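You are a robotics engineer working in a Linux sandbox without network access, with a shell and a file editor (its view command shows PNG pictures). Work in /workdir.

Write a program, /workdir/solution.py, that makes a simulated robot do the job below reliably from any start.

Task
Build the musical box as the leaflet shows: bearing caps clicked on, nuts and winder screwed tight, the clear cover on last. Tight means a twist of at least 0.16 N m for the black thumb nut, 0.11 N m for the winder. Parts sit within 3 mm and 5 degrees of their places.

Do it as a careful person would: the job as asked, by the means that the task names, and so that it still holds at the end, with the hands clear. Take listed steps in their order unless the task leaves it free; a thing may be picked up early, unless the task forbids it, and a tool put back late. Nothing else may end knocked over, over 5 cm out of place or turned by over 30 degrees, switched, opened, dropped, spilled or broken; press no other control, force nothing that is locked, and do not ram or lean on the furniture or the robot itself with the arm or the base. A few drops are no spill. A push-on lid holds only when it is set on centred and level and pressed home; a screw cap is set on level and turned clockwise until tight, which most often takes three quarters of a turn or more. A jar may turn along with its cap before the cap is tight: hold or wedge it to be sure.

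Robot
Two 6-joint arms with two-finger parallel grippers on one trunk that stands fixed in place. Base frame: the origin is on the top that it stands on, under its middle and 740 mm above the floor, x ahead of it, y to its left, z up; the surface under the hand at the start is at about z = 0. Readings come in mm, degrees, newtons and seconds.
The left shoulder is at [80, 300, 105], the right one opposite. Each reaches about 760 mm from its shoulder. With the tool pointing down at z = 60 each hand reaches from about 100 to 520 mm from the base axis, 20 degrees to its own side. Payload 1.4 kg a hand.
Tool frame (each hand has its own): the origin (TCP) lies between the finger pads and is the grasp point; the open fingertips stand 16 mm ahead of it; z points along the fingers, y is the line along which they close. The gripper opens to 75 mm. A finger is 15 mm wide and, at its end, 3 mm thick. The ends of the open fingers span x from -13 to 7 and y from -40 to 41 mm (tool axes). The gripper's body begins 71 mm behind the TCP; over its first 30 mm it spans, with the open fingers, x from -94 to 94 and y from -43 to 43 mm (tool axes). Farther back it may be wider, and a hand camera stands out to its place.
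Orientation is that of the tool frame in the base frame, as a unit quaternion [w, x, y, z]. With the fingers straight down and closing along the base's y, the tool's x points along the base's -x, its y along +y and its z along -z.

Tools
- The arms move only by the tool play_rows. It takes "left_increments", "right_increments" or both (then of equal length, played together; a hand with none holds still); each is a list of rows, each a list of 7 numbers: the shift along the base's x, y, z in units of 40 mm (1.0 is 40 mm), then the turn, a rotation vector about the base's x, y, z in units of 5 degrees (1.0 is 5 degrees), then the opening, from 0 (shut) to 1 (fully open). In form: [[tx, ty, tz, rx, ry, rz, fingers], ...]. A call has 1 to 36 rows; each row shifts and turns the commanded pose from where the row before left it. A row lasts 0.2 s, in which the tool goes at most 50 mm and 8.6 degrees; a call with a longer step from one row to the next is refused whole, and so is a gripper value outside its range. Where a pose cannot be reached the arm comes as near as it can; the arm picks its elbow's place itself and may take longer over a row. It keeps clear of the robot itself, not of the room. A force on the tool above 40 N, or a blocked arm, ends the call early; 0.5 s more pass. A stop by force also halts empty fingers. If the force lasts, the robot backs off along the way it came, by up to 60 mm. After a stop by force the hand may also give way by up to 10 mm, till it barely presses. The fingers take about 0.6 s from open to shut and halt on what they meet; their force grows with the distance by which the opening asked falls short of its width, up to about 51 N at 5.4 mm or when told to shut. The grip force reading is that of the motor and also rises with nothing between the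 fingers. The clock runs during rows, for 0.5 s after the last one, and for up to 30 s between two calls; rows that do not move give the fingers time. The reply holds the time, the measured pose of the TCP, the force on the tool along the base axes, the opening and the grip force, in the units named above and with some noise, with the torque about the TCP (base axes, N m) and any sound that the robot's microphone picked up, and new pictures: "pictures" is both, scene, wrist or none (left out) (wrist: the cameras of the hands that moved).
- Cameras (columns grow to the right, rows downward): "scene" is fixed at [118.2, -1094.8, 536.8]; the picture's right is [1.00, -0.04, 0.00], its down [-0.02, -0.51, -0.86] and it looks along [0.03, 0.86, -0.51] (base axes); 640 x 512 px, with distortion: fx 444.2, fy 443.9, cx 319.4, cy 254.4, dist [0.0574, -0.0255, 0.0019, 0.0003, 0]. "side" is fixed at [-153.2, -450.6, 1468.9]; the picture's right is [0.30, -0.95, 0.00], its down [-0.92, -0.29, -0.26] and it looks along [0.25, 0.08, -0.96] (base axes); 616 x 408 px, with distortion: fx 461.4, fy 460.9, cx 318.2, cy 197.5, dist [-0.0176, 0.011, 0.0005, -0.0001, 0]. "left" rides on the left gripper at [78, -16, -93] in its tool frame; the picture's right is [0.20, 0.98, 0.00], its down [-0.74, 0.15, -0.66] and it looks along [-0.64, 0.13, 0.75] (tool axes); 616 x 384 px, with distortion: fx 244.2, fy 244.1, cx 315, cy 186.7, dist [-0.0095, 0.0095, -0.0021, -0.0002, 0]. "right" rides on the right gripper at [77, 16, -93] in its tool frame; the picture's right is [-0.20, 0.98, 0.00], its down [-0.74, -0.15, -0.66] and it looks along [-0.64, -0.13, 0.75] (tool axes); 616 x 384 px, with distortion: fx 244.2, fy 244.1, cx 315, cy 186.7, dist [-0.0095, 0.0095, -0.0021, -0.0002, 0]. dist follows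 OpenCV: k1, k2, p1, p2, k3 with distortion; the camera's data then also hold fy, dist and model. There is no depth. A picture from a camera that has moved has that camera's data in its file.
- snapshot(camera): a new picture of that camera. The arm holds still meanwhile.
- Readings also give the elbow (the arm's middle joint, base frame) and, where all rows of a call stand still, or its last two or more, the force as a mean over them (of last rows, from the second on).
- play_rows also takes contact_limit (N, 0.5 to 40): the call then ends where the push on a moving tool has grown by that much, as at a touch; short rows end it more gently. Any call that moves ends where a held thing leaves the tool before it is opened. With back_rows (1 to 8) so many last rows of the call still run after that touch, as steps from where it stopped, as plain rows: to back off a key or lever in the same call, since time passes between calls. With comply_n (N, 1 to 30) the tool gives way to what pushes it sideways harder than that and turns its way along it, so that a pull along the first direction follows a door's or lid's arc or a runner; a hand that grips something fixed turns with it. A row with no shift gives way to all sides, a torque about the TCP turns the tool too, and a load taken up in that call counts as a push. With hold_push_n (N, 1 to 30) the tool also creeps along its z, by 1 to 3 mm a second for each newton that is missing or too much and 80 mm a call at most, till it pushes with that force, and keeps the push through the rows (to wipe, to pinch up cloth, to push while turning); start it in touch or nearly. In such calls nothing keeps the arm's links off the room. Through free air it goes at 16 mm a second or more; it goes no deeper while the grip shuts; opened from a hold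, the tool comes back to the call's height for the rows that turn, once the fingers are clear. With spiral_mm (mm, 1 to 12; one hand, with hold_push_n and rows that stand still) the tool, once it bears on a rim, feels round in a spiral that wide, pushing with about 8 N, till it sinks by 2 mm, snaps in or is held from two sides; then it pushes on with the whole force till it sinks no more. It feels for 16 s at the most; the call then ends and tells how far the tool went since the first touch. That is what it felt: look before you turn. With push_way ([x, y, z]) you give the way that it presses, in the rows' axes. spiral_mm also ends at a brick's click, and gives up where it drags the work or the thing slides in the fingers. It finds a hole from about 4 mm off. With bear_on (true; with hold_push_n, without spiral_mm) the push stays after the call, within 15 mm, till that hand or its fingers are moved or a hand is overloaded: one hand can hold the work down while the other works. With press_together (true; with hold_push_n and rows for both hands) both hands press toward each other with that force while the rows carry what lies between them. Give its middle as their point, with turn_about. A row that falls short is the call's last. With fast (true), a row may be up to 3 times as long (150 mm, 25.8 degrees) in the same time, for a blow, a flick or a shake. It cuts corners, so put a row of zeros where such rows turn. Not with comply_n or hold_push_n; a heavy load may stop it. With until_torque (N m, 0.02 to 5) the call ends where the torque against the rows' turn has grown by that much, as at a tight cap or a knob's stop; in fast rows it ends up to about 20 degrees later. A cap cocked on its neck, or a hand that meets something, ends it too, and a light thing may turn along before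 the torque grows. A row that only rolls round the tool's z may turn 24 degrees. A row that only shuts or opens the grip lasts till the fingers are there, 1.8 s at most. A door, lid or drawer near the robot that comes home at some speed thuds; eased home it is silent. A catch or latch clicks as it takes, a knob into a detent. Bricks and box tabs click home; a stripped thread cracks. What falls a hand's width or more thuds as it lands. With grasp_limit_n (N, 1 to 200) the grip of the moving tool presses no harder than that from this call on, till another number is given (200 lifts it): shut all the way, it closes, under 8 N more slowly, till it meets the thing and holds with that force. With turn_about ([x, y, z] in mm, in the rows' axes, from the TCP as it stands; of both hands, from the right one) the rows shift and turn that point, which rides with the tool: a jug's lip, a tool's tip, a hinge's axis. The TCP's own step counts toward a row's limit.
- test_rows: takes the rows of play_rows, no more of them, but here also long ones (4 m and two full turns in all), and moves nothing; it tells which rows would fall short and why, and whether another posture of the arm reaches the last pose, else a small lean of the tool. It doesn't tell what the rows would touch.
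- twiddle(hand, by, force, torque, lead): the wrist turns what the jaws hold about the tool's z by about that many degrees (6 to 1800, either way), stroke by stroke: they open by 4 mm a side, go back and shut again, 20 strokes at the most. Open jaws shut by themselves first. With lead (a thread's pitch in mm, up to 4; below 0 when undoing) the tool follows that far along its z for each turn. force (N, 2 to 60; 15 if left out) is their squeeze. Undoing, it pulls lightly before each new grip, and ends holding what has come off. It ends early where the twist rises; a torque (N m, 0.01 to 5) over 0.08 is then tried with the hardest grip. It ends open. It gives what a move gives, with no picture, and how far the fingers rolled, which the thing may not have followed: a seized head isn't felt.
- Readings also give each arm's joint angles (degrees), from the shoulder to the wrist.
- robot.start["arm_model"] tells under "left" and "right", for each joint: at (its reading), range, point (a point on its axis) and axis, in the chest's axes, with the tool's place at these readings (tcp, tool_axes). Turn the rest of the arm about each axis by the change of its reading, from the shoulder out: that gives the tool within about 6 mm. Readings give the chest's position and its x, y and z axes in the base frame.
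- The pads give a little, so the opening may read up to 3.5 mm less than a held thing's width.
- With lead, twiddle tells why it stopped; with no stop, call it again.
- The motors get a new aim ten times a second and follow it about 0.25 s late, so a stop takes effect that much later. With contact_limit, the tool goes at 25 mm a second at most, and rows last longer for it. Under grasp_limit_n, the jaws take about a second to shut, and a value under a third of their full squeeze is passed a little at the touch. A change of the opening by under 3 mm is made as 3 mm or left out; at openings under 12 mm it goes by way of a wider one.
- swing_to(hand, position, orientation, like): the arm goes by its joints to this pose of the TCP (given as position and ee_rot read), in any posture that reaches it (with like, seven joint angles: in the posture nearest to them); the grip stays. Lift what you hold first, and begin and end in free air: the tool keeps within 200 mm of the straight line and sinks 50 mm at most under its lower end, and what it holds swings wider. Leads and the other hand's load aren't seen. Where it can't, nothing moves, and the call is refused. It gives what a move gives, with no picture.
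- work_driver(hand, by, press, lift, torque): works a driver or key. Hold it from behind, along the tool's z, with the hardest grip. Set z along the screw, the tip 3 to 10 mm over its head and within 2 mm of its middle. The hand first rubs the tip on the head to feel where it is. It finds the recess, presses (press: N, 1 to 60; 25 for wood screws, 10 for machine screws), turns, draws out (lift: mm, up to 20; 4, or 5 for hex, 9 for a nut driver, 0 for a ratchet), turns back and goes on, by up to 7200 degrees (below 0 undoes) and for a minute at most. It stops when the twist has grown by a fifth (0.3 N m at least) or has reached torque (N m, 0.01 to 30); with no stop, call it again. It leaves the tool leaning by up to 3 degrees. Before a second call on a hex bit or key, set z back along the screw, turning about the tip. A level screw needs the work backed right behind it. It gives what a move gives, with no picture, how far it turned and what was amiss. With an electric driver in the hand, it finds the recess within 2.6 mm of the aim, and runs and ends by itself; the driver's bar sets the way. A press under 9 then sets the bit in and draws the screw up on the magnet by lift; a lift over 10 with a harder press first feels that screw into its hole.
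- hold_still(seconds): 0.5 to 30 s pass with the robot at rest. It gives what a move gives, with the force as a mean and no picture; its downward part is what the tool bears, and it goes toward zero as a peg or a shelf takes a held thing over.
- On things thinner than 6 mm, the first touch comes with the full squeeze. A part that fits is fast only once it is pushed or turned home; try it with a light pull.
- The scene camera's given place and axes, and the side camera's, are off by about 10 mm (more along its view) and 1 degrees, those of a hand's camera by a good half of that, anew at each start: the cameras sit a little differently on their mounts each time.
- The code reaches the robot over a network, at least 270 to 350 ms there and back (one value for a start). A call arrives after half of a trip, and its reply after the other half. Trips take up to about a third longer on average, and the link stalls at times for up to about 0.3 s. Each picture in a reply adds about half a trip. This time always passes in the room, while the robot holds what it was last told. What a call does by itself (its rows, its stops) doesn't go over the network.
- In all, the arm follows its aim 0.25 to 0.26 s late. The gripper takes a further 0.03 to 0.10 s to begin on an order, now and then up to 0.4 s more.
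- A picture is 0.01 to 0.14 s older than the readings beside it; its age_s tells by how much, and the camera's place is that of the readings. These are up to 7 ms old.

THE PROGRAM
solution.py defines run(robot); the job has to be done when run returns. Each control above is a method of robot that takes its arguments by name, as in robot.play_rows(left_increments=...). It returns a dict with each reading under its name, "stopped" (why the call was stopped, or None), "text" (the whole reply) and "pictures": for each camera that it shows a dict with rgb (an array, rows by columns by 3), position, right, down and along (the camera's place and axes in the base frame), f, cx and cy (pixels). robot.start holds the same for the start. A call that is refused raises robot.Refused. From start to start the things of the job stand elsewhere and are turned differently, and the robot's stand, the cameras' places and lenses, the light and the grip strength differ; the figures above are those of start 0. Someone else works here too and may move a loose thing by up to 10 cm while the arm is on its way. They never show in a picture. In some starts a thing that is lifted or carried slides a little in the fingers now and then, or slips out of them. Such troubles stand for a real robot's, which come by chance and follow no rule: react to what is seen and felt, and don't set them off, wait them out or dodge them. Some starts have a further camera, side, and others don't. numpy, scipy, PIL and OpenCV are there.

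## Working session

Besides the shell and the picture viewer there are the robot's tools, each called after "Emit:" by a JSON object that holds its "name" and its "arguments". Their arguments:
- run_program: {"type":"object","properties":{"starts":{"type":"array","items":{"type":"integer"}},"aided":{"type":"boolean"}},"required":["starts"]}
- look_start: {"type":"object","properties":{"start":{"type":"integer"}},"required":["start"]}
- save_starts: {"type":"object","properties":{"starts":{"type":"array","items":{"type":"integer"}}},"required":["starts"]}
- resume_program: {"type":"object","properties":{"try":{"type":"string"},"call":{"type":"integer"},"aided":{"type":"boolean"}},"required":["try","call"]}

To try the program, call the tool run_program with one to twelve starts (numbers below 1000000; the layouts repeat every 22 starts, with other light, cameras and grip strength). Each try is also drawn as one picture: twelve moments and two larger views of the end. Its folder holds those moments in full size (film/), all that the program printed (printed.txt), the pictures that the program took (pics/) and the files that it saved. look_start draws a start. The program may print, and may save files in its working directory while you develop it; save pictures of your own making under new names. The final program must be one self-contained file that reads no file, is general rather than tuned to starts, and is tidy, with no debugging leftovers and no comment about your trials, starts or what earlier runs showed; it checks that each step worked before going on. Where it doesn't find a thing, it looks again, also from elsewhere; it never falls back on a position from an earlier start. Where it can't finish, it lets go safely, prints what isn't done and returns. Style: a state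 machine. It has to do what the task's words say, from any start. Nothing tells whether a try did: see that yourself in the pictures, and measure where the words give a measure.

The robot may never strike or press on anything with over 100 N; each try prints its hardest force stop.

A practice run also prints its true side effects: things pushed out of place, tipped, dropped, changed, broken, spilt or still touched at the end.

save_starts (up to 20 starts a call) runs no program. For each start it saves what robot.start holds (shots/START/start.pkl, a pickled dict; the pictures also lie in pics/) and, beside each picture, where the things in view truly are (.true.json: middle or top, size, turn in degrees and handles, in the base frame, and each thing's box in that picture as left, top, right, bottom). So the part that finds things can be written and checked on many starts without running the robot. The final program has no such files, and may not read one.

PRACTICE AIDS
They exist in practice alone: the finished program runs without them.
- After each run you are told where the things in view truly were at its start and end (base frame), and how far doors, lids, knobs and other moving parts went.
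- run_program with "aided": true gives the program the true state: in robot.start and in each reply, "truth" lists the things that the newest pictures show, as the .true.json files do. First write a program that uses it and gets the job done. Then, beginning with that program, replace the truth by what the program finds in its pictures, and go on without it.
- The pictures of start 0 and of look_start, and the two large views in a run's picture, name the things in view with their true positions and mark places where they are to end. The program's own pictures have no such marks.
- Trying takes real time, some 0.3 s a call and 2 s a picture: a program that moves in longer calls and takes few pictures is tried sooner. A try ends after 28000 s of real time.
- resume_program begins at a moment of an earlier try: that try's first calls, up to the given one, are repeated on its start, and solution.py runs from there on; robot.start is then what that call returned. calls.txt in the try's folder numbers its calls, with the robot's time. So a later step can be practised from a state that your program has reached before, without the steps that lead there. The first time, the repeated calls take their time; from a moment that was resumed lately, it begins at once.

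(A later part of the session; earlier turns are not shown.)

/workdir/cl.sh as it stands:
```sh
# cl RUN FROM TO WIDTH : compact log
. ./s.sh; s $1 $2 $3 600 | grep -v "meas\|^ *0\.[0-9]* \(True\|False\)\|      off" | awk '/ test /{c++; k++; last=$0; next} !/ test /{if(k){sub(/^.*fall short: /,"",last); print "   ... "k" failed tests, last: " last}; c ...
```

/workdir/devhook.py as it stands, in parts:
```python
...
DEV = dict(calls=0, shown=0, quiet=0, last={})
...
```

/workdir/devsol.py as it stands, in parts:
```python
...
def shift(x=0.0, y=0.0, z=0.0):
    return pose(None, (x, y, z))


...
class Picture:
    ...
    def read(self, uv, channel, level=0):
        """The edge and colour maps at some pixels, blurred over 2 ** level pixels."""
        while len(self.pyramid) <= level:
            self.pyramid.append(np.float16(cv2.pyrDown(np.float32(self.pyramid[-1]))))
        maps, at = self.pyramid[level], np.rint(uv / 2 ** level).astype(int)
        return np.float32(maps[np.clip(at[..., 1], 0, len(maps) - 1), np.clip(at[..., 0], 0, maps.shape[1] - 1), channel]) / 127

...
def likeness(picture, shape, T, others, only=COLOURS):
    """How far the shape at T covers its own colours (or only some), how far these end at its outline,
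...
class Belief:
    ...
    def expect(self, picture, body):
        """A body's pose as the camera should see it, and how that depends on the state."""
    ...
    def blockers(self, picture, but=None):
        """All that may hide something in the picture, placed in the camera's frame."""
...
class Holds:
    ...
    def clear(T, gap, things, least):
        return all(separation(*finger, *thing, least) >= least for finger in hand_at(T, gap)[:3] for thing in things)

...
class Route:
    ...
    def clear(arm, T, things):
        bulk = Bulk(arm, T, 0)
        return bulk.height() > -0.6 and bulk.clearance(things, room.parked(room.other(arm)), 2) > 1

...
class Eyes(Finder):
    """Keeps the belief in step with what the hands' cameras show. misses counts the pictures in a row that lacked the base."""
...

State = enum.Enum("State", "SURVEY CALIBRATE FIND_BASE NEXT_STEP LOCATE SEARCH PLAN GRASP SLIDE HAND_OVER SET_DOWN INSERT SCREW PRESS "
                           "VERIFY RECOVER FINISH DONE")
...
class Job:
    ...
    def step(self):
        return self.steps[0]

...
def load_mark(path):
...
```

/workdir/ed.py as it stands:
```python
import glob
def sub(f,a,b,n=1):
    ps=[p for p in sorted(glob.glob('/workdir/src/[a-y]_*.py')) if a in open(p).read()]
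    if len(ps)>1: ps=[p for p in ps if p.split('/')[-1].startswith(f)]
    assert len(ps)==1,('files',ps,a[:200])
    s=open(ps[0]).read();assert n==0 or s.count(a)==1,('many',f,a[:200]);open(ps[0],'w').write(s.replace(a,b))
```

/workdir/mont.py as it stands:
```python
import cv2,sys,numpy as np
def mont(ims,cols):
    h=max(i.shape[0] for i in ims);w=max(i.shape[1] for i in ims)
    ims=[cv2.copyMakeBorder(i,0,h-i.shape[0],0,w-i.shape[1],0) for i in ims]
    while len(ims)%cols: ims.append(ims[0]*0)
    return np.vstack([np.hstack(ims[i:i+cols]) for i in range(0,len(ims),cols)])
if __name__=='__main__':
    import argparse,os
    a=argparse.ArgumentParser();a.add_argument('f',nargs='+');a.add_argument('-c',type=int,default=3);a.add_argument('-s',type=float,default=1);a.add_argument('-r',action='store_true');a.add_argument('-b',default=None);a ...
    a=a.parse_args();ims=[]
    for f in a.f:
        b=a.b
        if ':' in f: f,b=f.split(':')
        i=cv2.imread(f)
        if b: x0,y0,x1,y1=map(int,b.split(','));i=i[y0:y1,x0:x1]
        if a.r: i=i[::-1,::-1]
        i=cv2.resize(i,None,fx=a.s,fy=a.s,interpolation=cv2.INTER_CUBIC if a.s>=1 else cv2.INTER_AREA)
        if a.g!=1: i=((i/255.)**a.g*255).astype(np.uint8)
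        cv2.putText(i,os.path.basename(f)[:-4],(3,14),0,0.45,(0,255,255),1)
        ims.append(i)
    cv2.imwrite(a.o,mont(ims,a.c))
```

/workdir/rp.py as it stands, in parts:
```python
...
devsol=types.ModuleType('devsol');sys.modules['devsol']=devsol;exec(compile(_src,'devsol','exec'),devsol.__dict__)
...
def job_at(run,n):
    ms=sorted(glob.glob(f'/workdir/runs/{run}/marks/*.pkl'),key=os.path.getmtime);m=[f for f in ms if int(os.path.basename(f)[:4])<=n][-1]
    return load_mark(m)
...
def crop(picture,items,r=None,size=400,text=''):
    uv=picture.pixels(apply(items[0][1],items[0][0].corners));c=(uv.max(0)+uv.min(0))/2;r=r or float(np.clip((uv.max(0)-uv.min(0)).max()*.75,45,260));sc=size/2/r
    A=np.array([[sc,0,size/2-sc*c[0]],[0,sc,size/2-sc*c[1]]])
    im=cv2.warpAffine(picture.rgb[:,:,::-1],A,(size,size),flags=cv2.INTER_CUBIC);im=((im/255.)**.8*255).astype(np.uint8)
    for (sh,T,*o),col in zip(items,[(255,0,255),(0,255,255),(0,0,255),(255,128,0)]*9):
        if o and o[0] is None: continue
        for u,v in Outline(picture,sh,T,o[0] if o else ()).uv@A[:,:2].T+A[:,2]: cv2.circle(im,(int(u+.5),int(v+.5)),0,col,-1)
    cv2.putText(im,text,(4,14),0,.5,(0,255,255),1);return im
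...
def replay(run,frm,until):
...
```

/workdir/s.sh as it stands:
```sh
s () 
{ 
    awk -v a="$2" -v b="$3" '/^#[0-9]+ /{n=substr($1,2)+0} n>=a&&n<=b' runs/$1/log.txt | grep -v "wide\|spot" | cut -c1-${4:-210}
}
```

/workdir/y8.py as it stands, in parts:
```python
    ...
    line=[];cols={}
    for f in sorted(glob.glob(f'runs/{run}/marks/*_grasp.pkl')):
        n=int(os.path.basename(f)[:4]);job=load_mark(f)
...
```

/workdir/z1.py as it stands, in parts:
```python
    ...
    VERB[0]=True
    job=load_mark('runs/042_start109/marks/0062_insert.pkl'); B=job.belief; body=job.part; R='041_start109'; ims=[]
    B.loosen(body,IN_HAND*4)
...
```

Emit:
{"name": "run_program", "arguments": {"starts": [123,220,221,222,223,224,229,240]}}

```text
start 123: the program ran to its end; ended at 1536 s after 1058 calls; force stops 0; side effects: none; picture: runs/048_start123/film.png
truly, at the start (base frame, mm): pinned cylinder middle [89.0, -110.0, 15.0], turned 24.0 degrees; steel comb middle [325.0, -100.0, 17.0], turned -90.0 degrees; copper clamp bar middle [386.0, -100.0, 16.0], turned -90.0 degrees; spring barrel middle [339.0, -221.0, 11.0], turned 82.0 degrees; governor wheel middle [95.0, 62.0, 9.0], turned -27.0 degrees; air brake middle [438.0, -109.0, 12.0], turned -40.0 degrees; clear cover middle [398.0, 140.0, 50.0], turned -90.0 degrees; bearing cap middle [263.0, -174.0, 5.0], turned -18.0 degrees; bearing cap middle [412.0, -19.0, 5.0], turned 10.0 degrees; black thumb nut middle [137.0, -233.0, 7.0], turned -54.0 degrees; black thumb nut middle [282.0, -277.0, 7.0], turned -20.0 degrees; winder middle [249.0, -103.0, 6.0], turned -54.0 degrees; key block middle [362.0, 438.0, 29.0], turned -90.0 degrees; comb rest middle [345.0, -100.0, 7.0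], turned -90.0 degrees; musical box base middle [225.0, 140.0, 37.0], turned -90.0 degrees; key block middle [205.0, 438.0, 29.0], turned -90.0 degrees
truly, at the end (base frame, mm): pinned cylinder middle [244.0, 137.0, 58.0], turned -90.0 degrees; steel comb middle [201.0, 135.0, 56.0], turned -90.0 degrees; copper clamp bar middle [186.0, 135.0, 61.0], turned -90.0 degrees; spring barrel middle [198.0, 230.0, 45.0], turned -140.0 degrees; governor wheel middle [245.0, 48.0, 43.0], turned -73.0 degrees; air brake middle [201.0, 48.0, 49.0], turned -90.0 degrees; clear cover middle [223.0, 140.0, 74.0], turned -90.0 degrees; bearing cap middle [244.0, 73.0, 64.0], turned -90.0 degrees; bearing cap middle [244.0, 202.0, 64.0], turned 91.0 degrees; black thumb nut middle [186.0, 103.0, 69.0], turned 6.0 degrees; black thumb nut middle [186.0, 167.0, 69.0], turned -178.0 degrees; winder middle [198.0, 230.0, 71.0], turned -104.0 degrees; key block middle [205.0, 438.0, 29.0], turned -90.0 degrees; black piano key middle [182.0, 585.0, 15.0], turned -180.0 degrees; black piano key middle [140.0, 585.0, 15.0], turned -180.0 degrees; black piano key middle [224.0, 585.0, 15.0], turned -180.0 degrees
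setback at call 67 insert cylinder it is the other way round
Setback with the cylinder: it is the other way round.
setback at call 349 grasp comb it is the other way round
Setback with the comb: it is the other way round.
The musical box is built.

start 220: the program ran to its end; ended at 1182 s after 637 calls; force stops 0; side effects: none; picture: runs/048_start220/film.png
truly, at the start (base frame, mm): pinned cylinder middle [12.0, -473.0, 15.0], turned -144.0 degrees; steel comb middle [375.0, -400.0, 17.0], turned -90.0 degrees; copper clamp bar middle [436.0, -400.0, 16.0], turned -90.0 degrees; spring barrel middle [143.0, -504.0, 11.0], turned 92.0 degrees; governor wheel middle [359.0, -519.0, 9.0], turned 63.0 degrees; air brake middle [383.0, -308.0, 12.0], turned -179.0 degrees; clear cover middle [442.0, -123.0, 50.0], turned -89.0 degrees; bearing cap middle [300.0, -350.0, 5.0], turned -164.0 degrees; bearing cap middle [303.0, -402.0, 5.0], turned 122.0 degrees; black thumb nut middle [74.0, -601.0, 7.0], turned 31.0 degrees; black thumb nut middle [477.0, -471.0, 7.0], turned 171.0 degrees; winder middle [391.0, -599.0, 6.0], turned -48.0 degrees; front strip middle [403.0, 310.0, 12.0], turned -90.0 degrees; fall board middle [447.0, 310.0, 15.0], turned -90.0 degrees; black piano key middle [358.0, 285.0, 15.0], turned -180.0 degrees; black piano key middle [316.0, 285.0, 15.0], turned -180.0 degrees
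truly, at the end (base frame, mm): pinned cylinder middle [297.0, -164.0, 58.0], turned -90.0 degrees; steel comb middle [253.0, -166.0, 56.0], turned -90.0 degrees; copper clamp bar middle [238.0, -166.0, 61.0], turned 90.0 degrees; spring barrel middle [249.0, -70.0, 45.0], turned 53.0 degrees; governor wheel middle [297.0, -252.0, 43.0], turned -11.0 degrees; air brake middle [253.0, -252.0, 49.0], turned -90.0 degrees; clear cover middle [275.0, -160.0, 74.0], turned -89.0 degrees; bearing cap middle [296.0, -98.0, 64.0], turned 91.0 degrees; bearing cap middle [297.0, -227.0, 64.0], turned -90.0 degrees; black thumb nut middle [238.0, -197.0, 69.0], turned 63.0 degrees; black thumb nut middle [238.0, -133.0, 69.0], turned 174.0 degrees; winder middle [250.0, -70.0, 71.0], turned -44.0 degrees; cylinder rest middle [220.0, -400.0, 7.0], turned -90.0 degrees; black piano key middle [190.0, 285.0, 15.0], turned -180.0 degrees; black piano key middle [232.0, 285.0, 15.0], turned -180.0 degrees; comb rest middle [395.0, -400.0, 7.0], turned -90.0 degrees
The musical box is built.

start 221: the program ran to its end; ended at 1605 s after 1007 calls; force stops 0; side effects: none; picture: runs/048_start221/film.png
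truly, at the start (base frame, mm): pinned cylinder middle [106.0, -73.0, 20.0], turned -73.0 degrees; steel comb middle [293.0, -117.0, 17.0], turned -95.0 degrees; copper clamp bar middle [353.0, -122.0, 16.0], turned -95.0 degrees; spring barrel middle [132.0, -248.0, 11.0], turned -88.0 degrees; governor wheel middle [429.0, -227.0, 9.0], turned -57.0 degrees; air brake middle [452.0, -37.0, 12.0], turned 20.0 degrees; clear cover middle [448.0, 140.0, 50.0], turned -90.0 degrees; bearing cap middle [329.0, -250.0, 5.0], turned 62.0 degrees; bearing cap middle [308.0, -30.0, 5.0], turned -81.0 degrees; black thumb nut middle [307.0, -203.0, 7.0], turned -46.0 degrees; black thumb nut middle [25.0, -142.0, 7.0], turned 6.0 degrees; winder middle [226.0, -223.0, 6.0], turned -151.0 degrees; key block middle [412.0, 438.0, 29.0], turned -90.0 degrees; key block middle [255.0, 438.0, 29.0], turned -90.0 degrees; musical box base middle [275.0, 140.0, 37.0], turned -90.0 degrees; comb rest middle [313.0, -118.0, 7.0], turned -95.0 degrees
truly, at the end (base frame, mm): pinned cylinder middle [296.0, 136.0, 58.0], turned -90.0 degrees; steel comb middle [253.0, 136.0, 56.0], turned -90.0 degrees; copper clamp bar middle [237.0, 135.0, 61.0], turned -90.0 degrees; spring barrel middle [250.0, 231.0, 45.0], turned -82.0 degrees; governor wheel middle [296.0, 49.0, 43.0], turned -18.0 degrees; air brake middle [252.0, 48.0, 49.0], turned 91.0 degrees; clear cover middle [275.0, 141.0, 74.0], turned -90.0 degrees; bearing cap middle [296.0, 202.0, 64.0], turned 90.0 degrees; bearing cap middle [296.0, 73.0, 64.0], turned 90.0 degrees; black thumb nut middle [238.0, 168.0, 69.0], turned -104.0 degrees; black thumb nut middle [238.0, 104.0, 69.0], turned 17.0 degrees; winder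 middle [250.0, 231.0, 71.0], turned -65.0 degrees; key block middle [255.0, 438.0, 29.0], turned -90.0 degrees; black piano key middle [190.0, 585.0, 15.0], turned -180.0 degrees; black piano key middle [232.0, 585.0, 15.0], turned -180.0 degrees; black piano key middle [274.0, 585.0, 15.0], turned -180.0 degrees
setback at call 678 set_down barrel it slipped out of the fingers
Setback with the barrel: it slipped out of the fingers.
setback at call 699 slide barrel no hand can pick it up
Setback with the barrel: no hand can pick it up.
setback at call 731 slide barrel no hand can pick it up
Setback with the barrel: no hand can pick it up.
setback at call 768 grasp barrel the arm fell short
Setback with the barrel: the arm fell short.
The musical box is built.

start 222: the program ran to its end; ended at 1333 s after 1030 calls; force stops 0; side effects: none; picture: runs/048_start222/film.png
truly, at the start (base frame, mm): pinned cylinder middle [219.0, -239.0, 20.0], turned -80.0 degrees; steel comb middle [298.0, -180.0, 17.0], turned -87.0 degrees; copper clamp bar middle [359.0, -177.0, 16.0], turned -87.0 degrees; spring barrel middle [193.0, -391.0, 11.0], turned 109.0 degrees; governor wheel middle [151.0, -307.0, 9.0], turned 44.0 degrees; air brake middle [432.0, -316.0, 12.0], turned -121.0 degrees; clear cover middle [441.0, 49.0, 50.0], turned -88.0 degrees; bearing cap middle [294.0, -384.0, 5.0], turned -23.0 degrees; bearing cap middle [446.0, -236.0, 5.0], turned -75.0 degrees; black thumb nut middle [329.0, -290.0, 7.0], turned 158.0 degrees; black thumb nut middle [420.0, -181.0, 7.0], turned -65.0 degrees; winder middle [119.0, -125.0, 6.0], turned -134.0 degrees; key block middle [412.0, 338.0, 29.0], turned -90.0 degrees; key block middle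 [255.0, 338.0, 29.0], turned -90.0 degrees; comb rest middle [318.0, -179.0, 7.0], turned -87.0 degrees; black piano key middle [358.0, 485.0, 15.0], turned -180.0 degrees
truly, at the end (base frame, mm): pinned cylinder middle [297.0, 37.0, 58.0], turned -90.0 degrees; steel comb middle [254.0, 36.0, 56.0], turned -90.0 degrees; copper clamp bar middle [240.0, 36.0, 61.0], turned -90.0 degrees; spring barrel middle [251.0, 131.0, 45.0], turned 51.0 degrees; governor wheel middle [296.0, -51.0, 43.0], turned -135.0 degrees; air brake middle [253.0, -51.0, 49.0], turned -91.0 degrees; clear cover middle [275.0, 40.0, 74.0], turned -91.0 degrees; bearing cap middle [297.0, -27.0, 64.0], turned 90.0 degrees; bearing cap middle [297.0, 102.0, 64.0], turned 92.0 degrees; black thumb nut middle [239.0, 68.0, 69.0], turned 119.0 degrees; black thumb nut middle [239.0, 4.0, 69.0], turned -100.0 degrees; winder middle [251.0, 131.0, 71.0], turned -51.0 degrees; black piano key middle [232.0, 485.0, 15.0], turned -180.0 degrees; key block middle [255.0, 338.0, 29.0], turned -90.0 degrees; black piano key middle [358.0, 485.0, 15.0], turned -180.0 degrees; front strip middle [403.0, 510.0, 12.0], turned -90.0 degrees
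setback at call 329 grasp comb it is the other way round
Setback with the comb: it is the other way round.
The musical box is built.

start 223: the program ran to its end; ended at 1380 s after 776 calls; force stops 0; side effects: none; picture: runs/048_start223/film.png
truly, at the start (base frame, mm): pinned cylinder middle [113.0, 28.0, 15.0], turned -63.0 degrees; steel comb middle [375.0, -100.0, 17.0], turned -90.0 degrees; copper clamp bar middle [436.0, -100.0, 16.0], turned -90.0 degrees; spring barrel middle [116.0, -174.0, 11.0], turned 179.0 degrees; governor wheel middle [481.0, -119.0, 9.0], turned -49.0 degrees; air brake middle [355.0, -265.0, 12.0], turned -180.0 degrees; clear cover middle [441.0, 156.0, 50.0], turned -91.0 degrees; bearing cap middle [224.0, -206.0, 5.0], turned -132.0 degrees; bearing cap middle [320.0, -117.0, 5.0], turned -43.0 degrees; black thumb nut middle [321.0, -191.0, 7.0], turned 141.0 degrees; black thumb nut middle [300.0, -262.0, 7.0], turned 142.0 degrees; winder middle [437.0, -16.0, 6.0], turned -169.0 degrees; key block middle [412.0, 438.0, 29.0], turned -90.0 degrees; key block middle [255.0, 438.0, 29.0], turned -90.0 degrees; musical box base middle [275.0, 140.0, 37.0], turned -90.0 degrees; comb rest middle [395.0, -100.0, 7.0], turned -90.0 degrees
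truly, at the end (base frame, mm): pinned cylinder middle [297.0, 138.0, 58.0], turned -90.0 degrees; steel comb middle [253.0, 135.0, 56.0], turned -90.0 degrees; copper clamp bar middle [239.0, 136.0, 61.0], turned -90.0 degrees; spring barrel middle [251.0, 230.0, 45.0], turned -112.0 degrees; governor wheel middle [297.0, 48.0, 43.0], turned -30.0 degrees; air brake middle [253.0, 48.0, 49.0], turned -90.0 degrees; clear cover middle [276.0, 140.0, 74.0], turned -90.0 degrees; bearing cap middle [297.0, 202.0, 64.0], turned 91.0 degrees; bearing cap middle [297.0, 73.0, 64.0], turned -90.0 degrees; black thumb nut middle [239.0, 103.0, 69.0], turned 174.0 degrees; black thumb nut middle [239.0, 167.0, 69.0], turned 89.0 degrees; winder middle [251.0, 230.0, 71.0], turned 7.0 degrees; key block middle [255.0, 438.0, 29.0], turned -90.0 degrees; black piano key middle [190.0, 585.0, 15.0], turned -180.0 degrees; black piano key middle [232.0, 585.0, 15.0], turned -180.0 degrees; black piano key middle [274.0, 585.0, 15.0], turned -180.0 degrees
setback at call 71 insert cylinder it does not go in
Setback with the cylinder: it does not go in.
The musical box is built.

start 224: the program ran to its end; ended at 1365 s after 798 calls; force stops 0; side effects: none; picture: runs/048_start224/film.png
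truly, at the start (base frame, mm): pinned cylinder middle [268.0, -85.0, 18.0], turned -49.0 degrees; steel comb middle [375.0, -100.0, 17.0], turned -90.0 degrees; copper clamp bar middle [436.0, -100.0, 16.0], turned -90.0 degrees; spring barrel middle [241.0, -248.0, 11.0], turned 40.0 degrees; governor wheel middle [155.0, -106.0, 9.0], turned 22.0 degrees; air brake middle [482.0, -17.0, 12.0], turned 91.0 degrees; clear cover middle [440.0, 137.0, 50.0], turned -92.0 degrees; bearing cap middle [234.0, -314.0, 5.0], turned -26.0 degrees; bearing cap middle [318.0, -259.0, 5.0], turned -56.0 degrees; black thumb nut middle [62.0, -61.0, 7.0], turned 37.0 degrees; black thumb nut middle [488.0, -108.0, 7.0], turned -19.0 degrees; winder middle [404.0, -190.0, 6.0], turned 161.0 degrees; key block middle [412.0, 438.0, 29.0], turned -90.0 degrees; key block middle [255.0, 438.0, 29.0], turned -90.0 degrees; musical box base middle [275.0, 140.0, 37.0], turned -90.0 degrees; comb rest middle [395.0, -100.0, 7.0], turned -90.0 degrees
truly, at the end (base frame, mm): pinned cylinder middle [297.0, 136.0, 58.0], turned -90.0 degrees; steel comb middle [253.0, 135.0, 56.0], turned -90.0 degrees; copper clamp bar middle [238.0, 136.0, 61.0], turned -91.0 degrees; spring barrel middle [251.0, 230.0, 45.0], turned -173.0 degrees; governor wheel middle [296.0, 48.0, 43.0], turned -109.0 degrees; air brake middle [252.0, 49.0, 49.0], turned 91.0 degrees; clear cover middle [276.0, 139.0, 74.0], turned -90.0 degrees; bearing cap middle [296.0, 73.0, 64.0], turned -91.0 degrees; bearing cap middle [297.0, 202.0, 64.0], turned 90.0 degrees; black thumb nut middle [239.0, 167.0, 69.0], turned -152.0 degrees; black thumb nut middle [239.0, 103.0, 69.0], turned 10.0 degrees; winder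 middle [251.0, 230.0, 71.0], turned 106.0 degrees; key block middle [255.0, 438.0, 29.0], turned -90.0 degrees; black piano key middle [190.0, 585.0, 15.0], turned -180.0 degrees; black piano key middle [232.0, 585.0, 15.0], turned -180.0 degrees; black piano key middle [274.0, 585.0, 15.0], turned -180.0 degrees
setback at call 145 grasp cap it is not where it was
Setback with the cap: it is not where it was.
The musical box is built.

start 229: the program ran to its end; ended at 1531 s after 1188 calls; force stops 0; side effects: none; picture: runs/048_start229/film.png
truly, at the start (base frame, mm): pinned cylinder middle [243.0, -31.0, 16.0], turned 3.0 degrees; steel comb middle [364.0, -110.0, 17.0], turned -87.0 degrees; copper clamp bar middle [425.0, -107.0, 16.0], turned -87.0 degrees; spring barrel middle [248.0, -221.0, 11.0], turned 67.0 degrees; governor wheel middle [7.0, -177.0, 9.0], turned 134.0 degrees; air brake middle [324.0, -272.0, 12.0], turned -44.0 degrees; clear cover middle [448.0, 140.0, 50.0], turned -90.0 degrees; bearing cap middle [472.0, -172.0, 5.0], turned -40.0 degrees; bearing cap middle [147.0, 26.0, 5.0], turned -161.0 degrees; black thumb nut middle [385.0, -270.0, 7.0], turned 46.0 degrees; black thumb nut middle [91.0, -6.0, 7.0], turned 103.0 degrees; winder middle [341.0, -215.0, 6.0], turned 121.0 degrees; key block middle [412.0, 438.0, 29.0], turned -90.0 degrees; key block middle [255.0, 438.0, 29.0], turned -90.0 degrees; comb rest middle [384.0, -109.0, 7.0], turned -87.0 degrees; musical box base middle [275.0, 140.0, 37.0], turned -90.0 degrees
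truly, at the end (base frame, mm): pinned cylinder middle [296.0, 137.0, 58.0], turned -90.0 degrees; steel comb middle [253.0, 135.0, 56.0], turned -90.0 degrees; copper clamp bar middle [238.0, 136.0, 61.0], turned 90.0 degrees; spring barrel middle [250.0, 230.0, 45.0], turned 52.0 degrees; governor wheel middle [296.0, 48.0, 43.0], turned -179.0 degrees; air brake middle [252.0, 48.0, 49.0], turned 90.0 degrees; clear cover middle [275.0, 140.0, 74.0], turned -90.0 degrees; bearing cap middle [296.0, 73.0, 64.0], turned -90.0 degrees; bearing cap middle [296.0, 202.0, 64.0], turned -89.0 degrees; black thumb nut middle [238.0, 103.0, 69.0], turned 113.0 degrees; black thumb nut middle [238.0, 167.0, 69.0], turned 123.0 degrees; winder middle [250.0, 230.0, 71.0], turned 95.0 degrees; key block middle [255.0, 438.0, 29.0], turned -90.0 degrees; black piano key middle [190.0, 585.0, 15.0], turned -180.0 degrees; black piano key middle [232.0, 585.0, 15.0], turned -180.0 degrees; black piano key middle [274.0, 585.0, 15.0], turned -180.0 degrees
setback at call 1017 slide wheel no hand can pick it up
Setback with the wheel: no hand can pick it up.
The musical box is built.

start 240: the program ran to its end; ended at 1237 s after 588 calls; force stops 0; side effects: none; picture: runs/048_start240/film.png
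truly, at the start (base frame, mm): pinned cylinder middle [62.0, -107.0, 18.0], turned 161.0 degrees; steel comb middle [313.0, -179.0, 17.0], turned -85.0 degrees; copper clamp bar middle [374.0, -173.0, 16.0], turned -85.0 degrees; spring barrel middle [227.0, -296.0, 11.0], turned -89.0 degrees; governor wheel middle [387.0, -318.0, 9.0], turned 157.0 degrees; air brake middle [425.0, -245.0, 12.0], turned 127.0 degrees; clear cover middle [448.0, 40.0, 50.0], turned -90.0 degrees; bearing cap middle [375.0, -375.0, 5.0], turned 16.0 degrees; bearing cap middle [188.0, -373.0, 5.0], turned 27.0 degrees; black thumb nut middle [186.0, -217.0, 7.0], turned 136.0 degrees; black thumb nut middle [322.0, -294.0, 7.0], turned 59.0 degrees; winder middle [451.0, -159.0, 6.0], turned 51.0 degrees; key block middle [412.0, 338.0, 29.0], turned -90.0 degrees; key block middle [255.0, 338.0, 29.0], turned -90.0 degrees; comb rest middle [333.0, -177.0, 7.0], turned -85.0 degrees; black piano key middle [358.0, 485.0, 15.0], turned -180.0 degrees
truly, at the end (base frame, mm): pinned cylinder middle [296.0, 37.0, 58.0], turned -90.0 degrees; steel comb middle [253.0, 34.0, 56.0], turned -90.0 degrees; copper clamp bar middle [239.0, 35.0, 61.0], turned -90.0 degrees; spring barrel middle [249.0, 130.0, 45.0], turned -88.0 degrees; governor wheel middle [297.0, -52.0, 43.0], turned 98.0 degrees; air brake middle [253.0, -52.0, 49.0], turned -89.0 degrees; clear cover middle [275.0, 39.0, 74.0], turned -89.0 degrees; bearing cap middle [296.0, 102.0, 64.0], turned -88.0 degrees; bearing cap middle [297.0, -27.0, 64.0], turned 91.0 degrees; black thumb nut middle [238.0, 67.0, 69.0], turned 101.0 degrees; black thumb nut middle [238.0, 3.0, 69.0], turned -151.0 degrees; winder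 middle [249.0, 130.0, 71.0], turned 158.0 degrees; black piano key middle [190.0, 485.0, 15.0], turned -180.0 degrees; black piano key middle [232.0, 485.0, 15.0], turned -180.0 degrees; black piano key middle [274.0, 485.0, 15.0], turned -180.0 degrees; key block middle [255.0, 338.0, 29.0], turned -90.0 degrees
setback at call 60 grasp cylinder it is not where it was
Setback with the cylinder: it is not where it was.
The musical box is built.
```

```bash
cd /workdir; . ./s.sh; grep "FOUND comb \|FOUND cylinder \[" runs/048_start123/log.txt runs/048_start222/log.txt | cut -c1-120; s 048_start123 52 70 190 | grep "^==\|^!!\|meas cyl\|^#.*wrist" | cut -c1-170; s 048_start123 347 349 190 | grep "^!!\|meas comb"; s 048_start222 327 329 190 | grep "^!!\|meas comb";  s 048_start224 143 146 190 | grep "^!!\|meas cap\|leg"; s 048_start240 55 61 190 | grep "^!!\|meas cyl\|leg"; bash cl.sh 048_start223 58 72 170
```

```text
runs/048_start123/log.txt:  FOUND cylinder [  89.32 -109.92   16.52] yaw 23 merit 0.43
runs/048_start123/log.txt:  FOUND comb [ 321.2  -100.8    15.18] yaw -180 merit 0.60
runs/048_start123/log.txt:  FOUND comb rest [ 341.11 -100.14   -0.11] yaw 0 merit 0.50
runs/048_start222/log.txt:  FOUND cylinder [ 219.19 -240.54   19.1 ] yaw 100 merit 0.54
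runs/048_start222/log.txt:  FOUND comb [ 299.04 -181.1    11.34] yaw -177 merit 0.69
runs/048_start222/log.txt:  FOUND comb rest [ 316.37 -180.44   -0.02] yaw 3 merit 0.45
#56 t116 l n33 [ -93.  -581.1 -107.8   10.4  -15.2 -212.8] pictu=wrist -> p [83.7, -116.8, 63.3] F [0.1, 1.5, -1.0] M [0.0, 0.03, -0.03] gap 42.1 0.0  
    meas cylinder sup 0.46 share 0.72 surp 1.5 [0.71 0.83 0.74] [0.46 0.56 2.44 0.2  0.58 0.98]
    meas cylinder rest sup 0.77 share 0.29 surp 0.7 [0.98 0.99 0.91] [-0.93 -0.89 -0.05 -0.21  0.08 -0.19]
#57 t117 l n2 [ 3.6  1.6 -7.9 -0.2  0.8  0.7] pictu=wrist -> p [87.8, -116.0, 56.3] F [-0.8, -0.5, 0.0] M [0.01, 0.01, -0.02] gap 42.1 0.1  
    meas cylinder sup 0.49 share 0.69 surp 3.7 [0.7  0.84 0.75] [-0.93 -0.62 -0.99 -0.83 -0.19  0.23]
    meas cylinder sup 0.50 share 0.69 surp 0.7 [0.7  0.84 0.74] [-1.08 -0.88 -1.43  0.49 -0.2   0.39]
#59 t121 l n9 [  1.3  -4.9 -29.1  -0.   -0.3   0.4] conta=5.0 pictu=wrist -> p [86.5, -120.7, 30.6] F [-0.7, 0.0, 2.2] M [0.04, -0.02, -0.03] gap 42.1 0.1 STOP row 8 (lef
    meas cylinder sup 0.46 share 0.66 surp 1.4 [0.69 0.83 0.73] [ 0.06  0.65  0.27 -1.2   0.08 -0.1 ]
#63 t127 l n4 [ 0.6  0.7 30.   0.  -0.   0. ] pictu=wrist -> p [89.0, -117.2, 61.2] F [1.0, -0.3, -1.9] M [0.01, -0.05, -0.04] gap 27.1 54.7  
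    meas cylinder sup 0.45 share 0.59 surp 1.5 [0.65 0.88 0.78] [ 1.3  -0.08  0.17  0.07  1.55 -0.24]
== PLAN cylinder  [call 63, setbacks 0, cpu 45, rss 354]
== INSERT cylinder  [call 63, setbacks 0, cpu 45, rss 354]
#67 t132 l n12 [160.8 245.4  37.2  -0.2   7.   65.9] pictu=wrist -> p [249.3, 127.7, 101.4] F [0.0, -0.8, -0.9] M [0.03, 0.0, 0.02] gap 27.1 54.6  
    meas cylinder sup 0.42 share 0.61 surp 1.1 [0.67 0.82 0.4 ] [-0.53 -0.06 -0.45  0.06  0.37  0.05]
!! SETBACK it is the other way round @ turn_round < check_sides < see_load < check < insert < insert
== RECOVER cylinder  [call 67, setbacks 1, cpu 46, rss 354]
== PLAN cylinder  [call 68, setbacks 1, cpu 46, rss 354]
== SET_DOWN cylinder  [call 84, setbacks 1, cpu 46, rss 354]
    meas comb sup 0.50 share 0.68 surp 1.6 [0.97 0.98 0.94] [-1.29  1.78  0.54 -0.14 -0.54  1.11]
!! SETBACK it is the other way round @ turn_round < check_sides < watch < take < grasp
    meas comb sup 0.56 share 0.84 surp 1.4 [0.96 0.96 0.89] [ 0.63 -0.28  0.98 -0.1  -0.44  0.12]
!! SETBACK it is the other way round @ turn_round < check_sides < watch < take < grasp
    meas cap sup 0.07 share 0.62 surp 2.3 [0.01 1.   1.  ] [ 6.58 -0.16  6.53 -0.02  3.14  0.02]
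!! SETBACK it is not where it was @ watch < take < grasp
    meas cylinder sup 0.37 share 0.78 surp 1.5 [0.39 0.63 0.41] [ 5.29 -2.79  0.24  0.11  0.14 -1.32]
!! SETBACK it is not where it was @ watch < take < grasp
#58 t115 l n24 [ -69.7 -438.1 -114.4 0.9 -1.6 -117.9] -> p [107.0, 25.9, 56.0] F [-0.4, 0.3, 0.7] gap 41.5 0.0 
#59 t117 l n2 [ 1.6 -0.2 -7.5 0.2 -0.3 -0.2] -> p [108.1, 25.9, 47.6] F [-0.6, 0.6, -1.0] gap 41.5 0.0 
#60 t119 l n6 [ -0.4 -0.4 -20.9 -0.4 -0.4 0.3] conta=5.0 -> p [108.2, 24.8, 28.1] F [-0.1, 0.1, 0.4] gap 41.5 0.0 
#61 t120 l n1 [0. 0. 0. 0. 0. 0.] -> p [108.0, 24.9, 27.8] F [0.8, -1.1, 2.4] gap 27.1 58.1 
#62 t122 l n3 [ 0.4 0.4 29.9 -0. -0. 0. ] -> p [108.9, 24.3, 55.7] F [-0.6, -0.3, -1.9] gap 27.1 58.2 
 leg INSERT left * last part at [106.22 29.14 44.01] cpu 0.0
== INSERT cylinder [call 62, setbacks 0, cpu 40, rss 353]
#64 t126 l n9 [184.3 108.1 42.1 -1.3 -13.3 -26.1] -> p [291.8, 133.4, 99.7] F [0.9, -0.2, -1.2] gap 27.1 57.8 
#65 t127 l n2 [ 1.7 -1.7 -3.1 0.4 0.2 -0.3] conta=15.0 -> p [292.8, 132.1, 96.7] F [0.0, 1.2, -0.5] gap 27.1 57.6 
#66 t129 l n5 [ 0.5 -0.6 -16.1 0.4 0.1 -0.3] conta=8.0 -> p [292.9, 130.8, 79.5] F [0.7, 0.1, -0.8] gap 27.1 58.0 
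#67 t131 l n2 [ 0.3 3.4 -0.7 -0.3 0.1 0.2] conta=15.0 -> p [293.5, 134.2, 77.6] F [-0.7, 0.2, -1.8] gap 27.1 58.2 
#68 t132 l n5 [-0.4 -0.1 -6.8 -0.2 -0.2 -0.1] conta=6.0 -> p [293.3, 133.0, 72.8] F [0.3, 0.6, 3.2] gap 27.1 57.6 
#69 t134 l n6 [ -0.1 -0.1 -10. -0. 0. 0. ] conta=6.0 -> p [293.6, 133.5, 70.9] F [0.0, -0.1, 0.2] gap 27.1 57.8 STOP row 4 (left hand): the force on the tool changed by a
#70 t136 l n5 [0. 0. 0. 0. 0. 0.] hold_=6.0 push_=[0, 0, -1] -> p [293.7, 133.6, 70.7] F [-1.5, 0.0, 2.8] gap 27.1 58.5 
#71 t153 l n2 [0. 0. 0. 0. 0. 0.] spira=4 hold_=6.0 push_=[0, 0, -1] -> p [293.4, 139.2, 65.2] F [-2.6, -5.2, 9.0] gap 27.1 57.6 the left tool went since the first touch:
!! SETBACK it does not go in @ insert < insert
#72 t155 l n5 [ 0.2 0.4 30. 0. -0. -0. ] -> p [288.3, 147.8, 91.1] F [0.8, -0.2, -2.6] gap 27.1 58.1 
 leg INSERT left * last part at [285.57 151.82 83.77] cpu 0.0
== INSERT cylinder [call 72, setbacks 1, cpu 41, rss 353]
```

```bash
cd /workdir; cat > y9.py <<'E'
exec(open('rp.py').read())
OUT=[];IM=[]
def ce(self,picture,body):
    if body.name=='cylinder':
        turned,ms=END_FOR_END['cylinder'];T,o=self.belief.expect(picture,body)[0],self.belief.blockers(picture,body)
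        OUT.append('%d%s:%.2f/%.2f'%(devsol.DEV['calls'],'h' if body.holder else '',ms(picture,body.shape,T,o),ms(picture,body.shape,T@turned,o)))
        IM.append(crop(picture,[(CYLINDER,T)],size=400,text=OUT[-1]))
Eyes.check_sides=ce
import io,contextlib
for run in sys.argv[1:]:
    ms=sorted(glob.glob(f'runs/{run}/marks/*.pkl'),key=os.path.getmtime);OUT.clear()
    for f,g in zip(ms,ms[1:]):
        if f.endswith(('_grasp.pkl','_insert.pkl')):
            j=load_mark(f)
            if j.step.name!='cylinder': break
            a,b=int(os.path.basename(f)[:4]),int(os.path.basename(g)[:4])
            try:
                with contextlib.redirect_stdout(io.StringIO()): replay(run,a,b)
            except Exception as e: OUT.append(repr(e)[:30])
    print(run,' '.join(OUT),flush=True)
if '048_start123' in sys.argv: cv2.imwrite('v/a.png',np.vstack([np.hstack(IM[:3]),np.hstack(IM[3:6])]))
E
(OMP_NUM_THREADS=1 python y9.py 048_start123 048_start220 048_start221 048_start222 048_start223 048_start224 048_start229 048_start240 > v/o1.txt 2>&1 &  OMP_NUM_THREADS=1 python y9.py 046_start128 046_start129 046_start125 046_start126 046_start124 045_start115 045_start116 045_start117 045_start118   > v/o2.txt 2>&1; wait); cat v/o1.txt v/o2.txt | cut -c1-400
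```

```text
048_start123 56:0.02/0.04 57:0.01/0.10 59:0.02/0.15 63h:0.00/0.10 67h:0.00/0.58 105:0.37/0.00 106:0.33/0.00 110h:0.62/0.00 112h:0.48/0.03 113h:0.35/0.01
048_start220 59:0.57/0.00 60:0.51/0.00 63h:0.49/0.00 68h:0.60/0.00 71h:0.59/0.00
048_start221 57:0.39/0.00 58:0.38/0.00 61h:0.27/0.00 65h:0.42/0.03 67h:0.42/0.02
048_start222 50:0.28/0.02 51:0.24/0.01 55h:0.57/0.00 58h:0.43/0.04 61h:0.51/0.03
048_start223 58:0.37/0.00 59:0.41/0.00 62h:0.38/0.00 64h:0.49/0.01 66h:0.47/0.00 75h:0.37/0.00 77h:0.38/0.00
048_start224 47:0.42/0.00 48:0.43/0.00 49:0.43/0.02 53h:0.52/0.00 56h:0.41/0.00 57h:0.36/0.01
048_start229 47:0.51/0.00 48:0.47/0.00 52h:0.47/0.00 56h:0.48/0.00 59h:0.49/0.00
048_start240 96:0.54/0.00 97:0.63/0.00 100h:0.55/0.00 104h:0.52/0.01 106h:0.47/0.00
046_start128 57:0.45/0.00 58:0.43/0.00 61h:0.35/0.00 64h:0.46/0.00 65h:0.45/0.00
046_start129 48:0.48/0.00 49:0.49/0.00 50:0.41/0.00 53h:0.44/0.21 57h:0.40/0.00 58h:0.40/0.00
046_start125 59:0.52/0.00 60:0.53/0.00 63:0.61/0.00 67h:0.61/0.00 75h:0.64/0.00 78h:0.66/0.00
046_start126 57:0.46/0.00 58:0.31/0.00 64h:0.33/0.00 66h:0.40/0.00 68h:0.46/0.00
046_start124 75:0.40/0.00 76:0.43/0.00 79h:0.38/0.00 116:0.13/0.04 117:0.16/0.04 118:0.19/0.04 121h:0.07/0.01 126h:0.53/0.02 128h:0.40/0.00
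045_start115 49:0.36/0.00 50:0.32/0.00 53h:0.50/0.00 56h:0.22/0.00 60h:0.25/0.00
045_start116 57:0.37/0.00 58:0.33/0.00 61h:0.41/0.01 63h:0.32/0.00 65h:0.22/0.02
045_start117 49:0.47/0.01 50:0.55/0.01 54h:0.82/0.00 57h:0.42/0.04 59h:0.43/0.00
045_start118 49:0.55/0.00 50:0.65/0.00 54h:0.59/0.00 58h:0.28/0.00 59h:0.32/0.00
```

View /workdir/v/a.png

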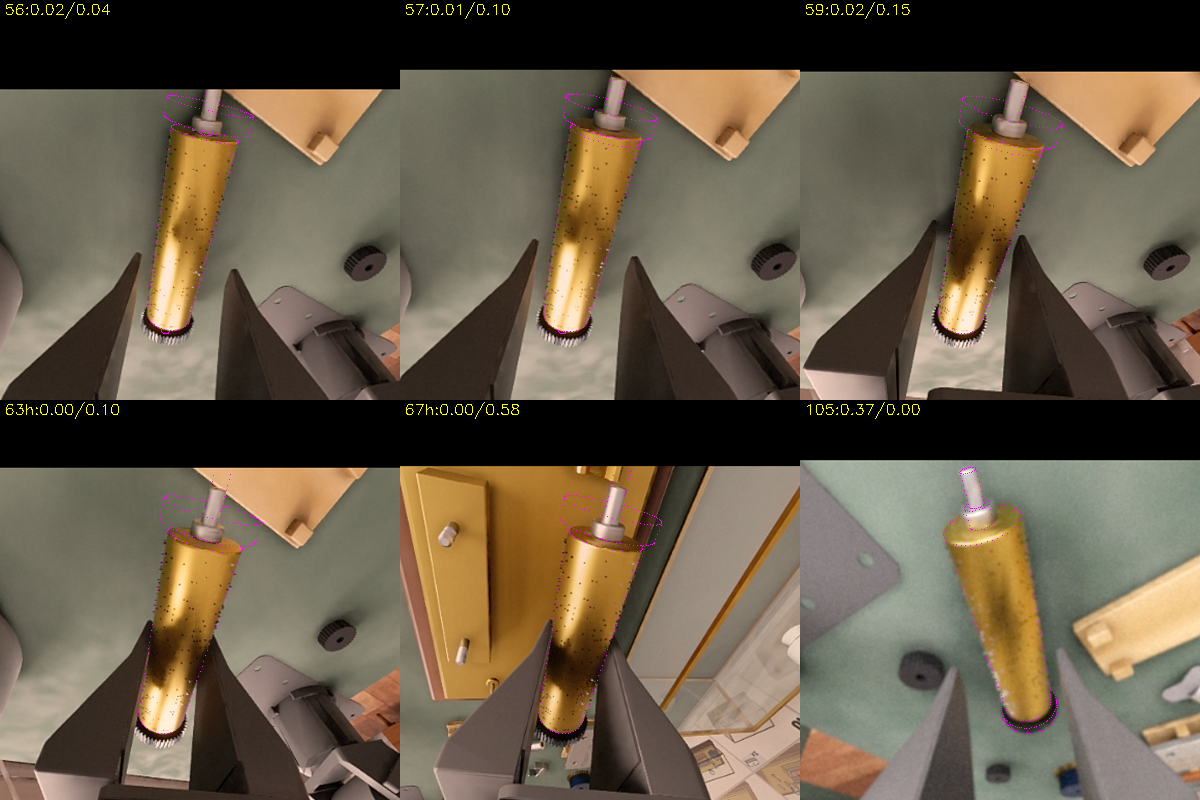

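```bash
cd /workdir; sed -i "s|OUT.append('%d%s:%.2f/%.2f'%(devsol.DEV\['calls'\],'h' if body.holder else '',ms(picture,body.shape,T,o),ms(picture,body.shape,T@turned,o)))|OUT.append('%d%s:%.2f,%.2f'%(devsol.DEV['calls'],'h' if body.holder else '',ms(picture,body.shape,T,o)-ms(picture,body.shape,T@turned,o),np.subtract(*[Fit(picture,body.shape,X,IN_HAND,o).support for X in (T,T@turned)])))|" y9.py; (OMP_NUM_THREADS=1 python y9.py 048_start123 048_start220 048_start221 048_start222 048_start223 048_start224 048_start229 048_start240 > v/o1.txt 2>&1 &  OMP_NUM_THREADS=1 python y9.py 046_start128 046_start129 046_start125 046_start126 046_start124 045_start115 045_start116 045_start117 045_start118   > v/o2.txt 2>&1; wait); cat v/o1.txt v/o2.txt | cut -c1-400
```

```text
048_start123 56:-0.03,-0.15 57:-0.09,-0.13 59:-0.13,-0.16 63h:-0.10,-0.20 67h:-0.58,-0.20 105:0.37,0.16 106:0.33,0.14 110h:0.62,0.23 112h:0.45,0.23 113h:0.34,0.18
048_start220 59:0.57,0.17 60:0.51,0.16 63h:0.49,0.12 68h:0.59,0.16 71h:0.59,0.19
048_start221 57:0.39,0.19 58:0.38,0.22 61h:0.27,0.26 65h:0.39,0.20 67h:0.40,0.22
048_start222 50:0.26,0.19 51:0.23,0.17 55h:0.56,0.19 58h:0.40,0.23 61h:0.48,0.24
048_start223 58:0.37,0.22 59:0.41,0.23 62h:0.38,0.20 64h:0.48,0.24 66h:0.47,0.20 75h:0.37,0.26 77h:0.38,0.24
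048_start224 47:0.42,0.28 48:0.43,0.25 49:0.41,0.27 53h:0.52,0.32 56h:0.41,0.22 57h:0.35,0.25
048_start229 47:0.51,0.21 48:0.47,0.24 52h:0.47,0.23 56h:0.48,0.25 59h:0.49,0.26
048_start240 96:0.54,0.23 97:0.63,0.18 100h:0.55,0.23 104h:0.51,0.21 106h:0.46,0.16
046_start128 57:0.45,0.23 58:0.43,0.23 61h:0.35,0.34 64h:0.46,0.28 65h:0.45,0.28
046_start129 48:0.48,0.20 49:0.49,0.23 50:0.41,0.25 53h:0.23,0.23 57h:0.40,0.20 58h:0.40,0.20
046_start125 59:0.52,0.20 60:0.53,0.18 63:0.61,0.19 67h:0.61,0.21 75h:0.63,0.13 78h:0.66,0.14
046_start126 57:0.46,0.24 58:0.31,0.24 64h:0.33,0.26 66h:0.40,0.24 68h:0.46,0.18
046_start124 75:0.40,0.13 76:0.43,0.16 79h:0.38,0.20 116:0.09,0.12 117:0.11,0.15 118:0.15,0.20 121h:0.07,0.26 126h:0.52,0.24 128h:0.40,0.22
045_start115 49:0.35,0.18 50:0.32,0.25 53h:0.50,0.28 56h:0.22,0.22 60h:0.25,0.21
045_start116 57:0.37,0.23 58:0.33,0.21 61h:0.40,0.20 63h:0.32,0.13 65h:0.20,0.18
045_start117 49:0.46,0.16 50:0.54,0.18 54h:0.82,0.20 57h:0.38,0.23 59h:0.43,0.19
045_start118 49:0.55,0.18 50:0.65,0.23 54h:0.59,0.29 58h:0.28,0.25 59h:0.32,0.24
```

```bash
cd /workdir; cat > y6.py <<'E'
from ed import sub
sub('i','''END_FOR_END = {"cylinder": (shift(-4) @ HALF[1], lambda *view: likeness(*view, ["black"])[0]), "comb": (shift(0.7) @ HALF[1], hole_contrast)}
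''','''

def gear_shows(picture, shape, T, others):
    """How well the cylinder's gear shows at T, by its black and, since it may glint, by its edges."""
    return likeness(picture, shape, T, others, ["black"])[0] + 2 * Fit(picture, shape, T, IN_HAND, others).support


END_FOR_END = {"cylinder": (shift(-4) @ HALF[1], gear_shows), "comb": (shift(0.7) @ HALF[1], hole_contrast)}
''')
E
PYTHONPATH=/workdir python y6.py; bash cl.sh 048_start221 670 800 150 | grep -v "^#\|insp" | head -40; bash cl.sh 048_start229 960 1110 150 | grep -v "^#\|insp" | head -24; for r in 123 220 221 222 223 224 229 240; do grep -h "JUDGE" runs/048_start$r/log.txt | sed 's/.*JUDGE \([A-Z_]*\).*misfit/\1/; s/NEXT_STEP//' | tr -s ' ' | tr '\n' ' '; echo; done
```

```text
 ... 7 failed tests, last: row 25, 26, 29, 30, 31 (row 25: the arm would meet the other arm; short by 22.0 mm and 7.0 degrees; no clear posture reache
 leg SET_DOWN right * [ 204. -160. 0.] part at [ 123.01 -252.67 28.62] cpu 0.7
== SET_DOWN barrel [call 676, setbacks 0, cpu 96, rss 354]
!! SETBACK it slipped out of the fingers @ play < follow < move < travel < set_down < set_down
== SEARCH barrel [call 679, setbacks 1, cpu 96, rss 354]
 SEEK True 24 guesses 5 s
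 ... 3 failed tests, last: row 30, 31 (row 30: the arm would meet the robot's body; short by 21.0 mm and 6.0 degrees; another posture of the arm reach
== SLIDE barrel [call 699, setbacks 1, cpu 108, rss 354]
!! SETBACK no hand can pick it up @ slide
== SEARCH barrel [call 699, setbacks 2, cpu 108, rss 354]
 SEEK True 22 guesses 4 s
 ... 2 failed tests, last: row 27, 28 (row 27: the arm would meet the robot's body; short by 18.0 mm and 4.0 degrees; no clear posture reaches the las
== SLIDE barrel [call 717, setbacks 2, cpu 118, rss 354]
!! SETBACK no hand can pick it up @ slide
== SEARCH barrel [call 732, setbacks 3, cpu 121, rss 354]
 SEEK True 24 guesses 3 s
 leg GRASP right 6 [196. -56. 0.] part at [ 151.1 -254.79 0. ] cpu 0.5
!! SETBACK the arm fell short @ play < probe < glide < take < grasp
 leg GRASP right 6 [196. -56. 0.] part at [ 150.54 -255.51 0.05] cpu 0.6
 leg SET_DOWN right * [196. -56. 0.] part at [ 151.42 -254.01 28.22] cpu 0.3
== SET_DOWN barrel [call 801, setbacks 4, cpu 130, rss 354]
 ... 58 failed tests, last: row 23, 24, 25, 26, 27, 28, 29, 30, 31, 32, 33 (row 23: the arm would meet the robot's body; short by 16.0 mm and 5.0 degr
== SLIDE wheel [call 1017, setbacks 0, cpu 104, rss 355]
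!! SETBACK no hand can pick it up @ slide
== SEARCH wheel [call 1017, setbacks 1, cpu 104, rss 355]
 SEEK True 24 guesses 4 s
 ... 51 failed tests, last: row 20, 21, 22, 23, 24, 25, 26, 27, 28 (row 20: the arm would meet the robot's body; short by 27.0 mm and 6.0 degrees; no 
 leg GRASP left 2 [164. -32. 0.] part at [ 13.91 -176.22 0. ] cpu 2.7
 [1.51 0.77 0.47]  [1.03 0.07 2.51]  [0.11 1.04 1.91]  [0.27 0.23 1.17]  [0.56 0.59 2.14]  [0.99 0.25 0.53]  [0.46 0.29 0.81]  [0.38 0.72 0.27]  [0.23 0.23 1.01]  [0.2 0.98 0.66]  [0.73 1.05 0.47]  [0.24 0.2 0.31] 
 [1.41 0.1 2.25]  [0.47 0.5 1.6 ]  [0.73 0.44 0.66]  [0.44 0.06 1.2 ]  [0.35 0.52 1.92]  [0.24 0.32 0.95]  [0.18 0.35 1.04]  [0.35 0.07 0.2 ]  [0.44 0.26 2.18]  [0.21 0.7 2.1 ]  [0.58 1.03 0.7 ]  [0.35 0.28 0.26] 
 [0.22 0.3 0.27]  [0.75 0.22 1.69]  [0.33 0.46 1.62]  [0.28 0.55 1.44] PRESS [0.2 0.13 3.05]  [0.21 0.09 3.03]  [0.12 0.35 1.43]  [0.27 0.28 0.6 ]  [0.15 0.33 0.7 ]  [0.38 1.34 1.68]  [0.06 0.51 1.2 ]  [0.82 0.77 0.05]  [0.5 0.11 0.25] 
 [0.71 0.33 0.45]  [0.33 0.62 1.76]  [0.3 0.75 1.31]  [0.49 0.8 1.91]  [1. 0.74 0.94]  [0.31 0.1 1.96]  [0.34 0.44 2.14]  [0.6 0.62 0.63]  [0.42 0.9 1.93]  [0.16 0.67 0.68]  [0.65 0.5 0.48]  [0.3 0.14 0.31] 
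 [1.86 0.19 0.3 ]  [0.7 0.4 1.51]  [0.1 0.55 1.27]  [0.53 0.06 1.42]  [0.62 1.04 1.15]  [0.43 1.15 0.32]  [0.42 0.19 0.91]  [0.4 0.18 0.5 ]  [0.16 1.11 1.26]  [0.45 1.3 0.06]  [0.16 0.89 0.97]  [0.34 0.27 0.27] 
 [0.68 0.12 0.32]  [0.63 1.18 1.78]  [0.63 0.82 0.43]  [0.74 0.38 0.8 ]  [0.65 0.59 2.67]  [0.25 0.48 0.95]  [0.29 0.32 0.41]  [0.26 0.24 1.34]  [0.23 0.3 1.9 ]  [0.23 0.56 2.15]  [0.59 0.69 0.58]  [0.46 0.1 0.08] 
 [0.71 0.2 0.1 ]  [1.23 0.8 2.27]  [0.68 1.37 0.72]  [0.39 0.01 0.55]  [0.49 0.38 1.47]  [0.42 0.26 1.95]  [0.5 0.26 0.79]  [0.06 0.36 0.38]  [0.32 0.34 0.6 ]  [0.12 0.65 0.48]  [0.39 1.03 2.07]  [0.86 0.33 0.4 ] 
 [0.72 1.1 0.32]  [0.36 0.38 1.34]  [0.16 0.85 2.21]  [0.63 0.26 1.42]  [0.85 0.24 1.08]  [0.21 0.2 0.79]  [0.21 0.63 2.19]  [0.53 0.56 0.7 ]  [0.32 0.67 1.12]  [0.2 1.2 1.47]  [0.5 0.9 0.67]  [0.39 0.31 0.37] 
```

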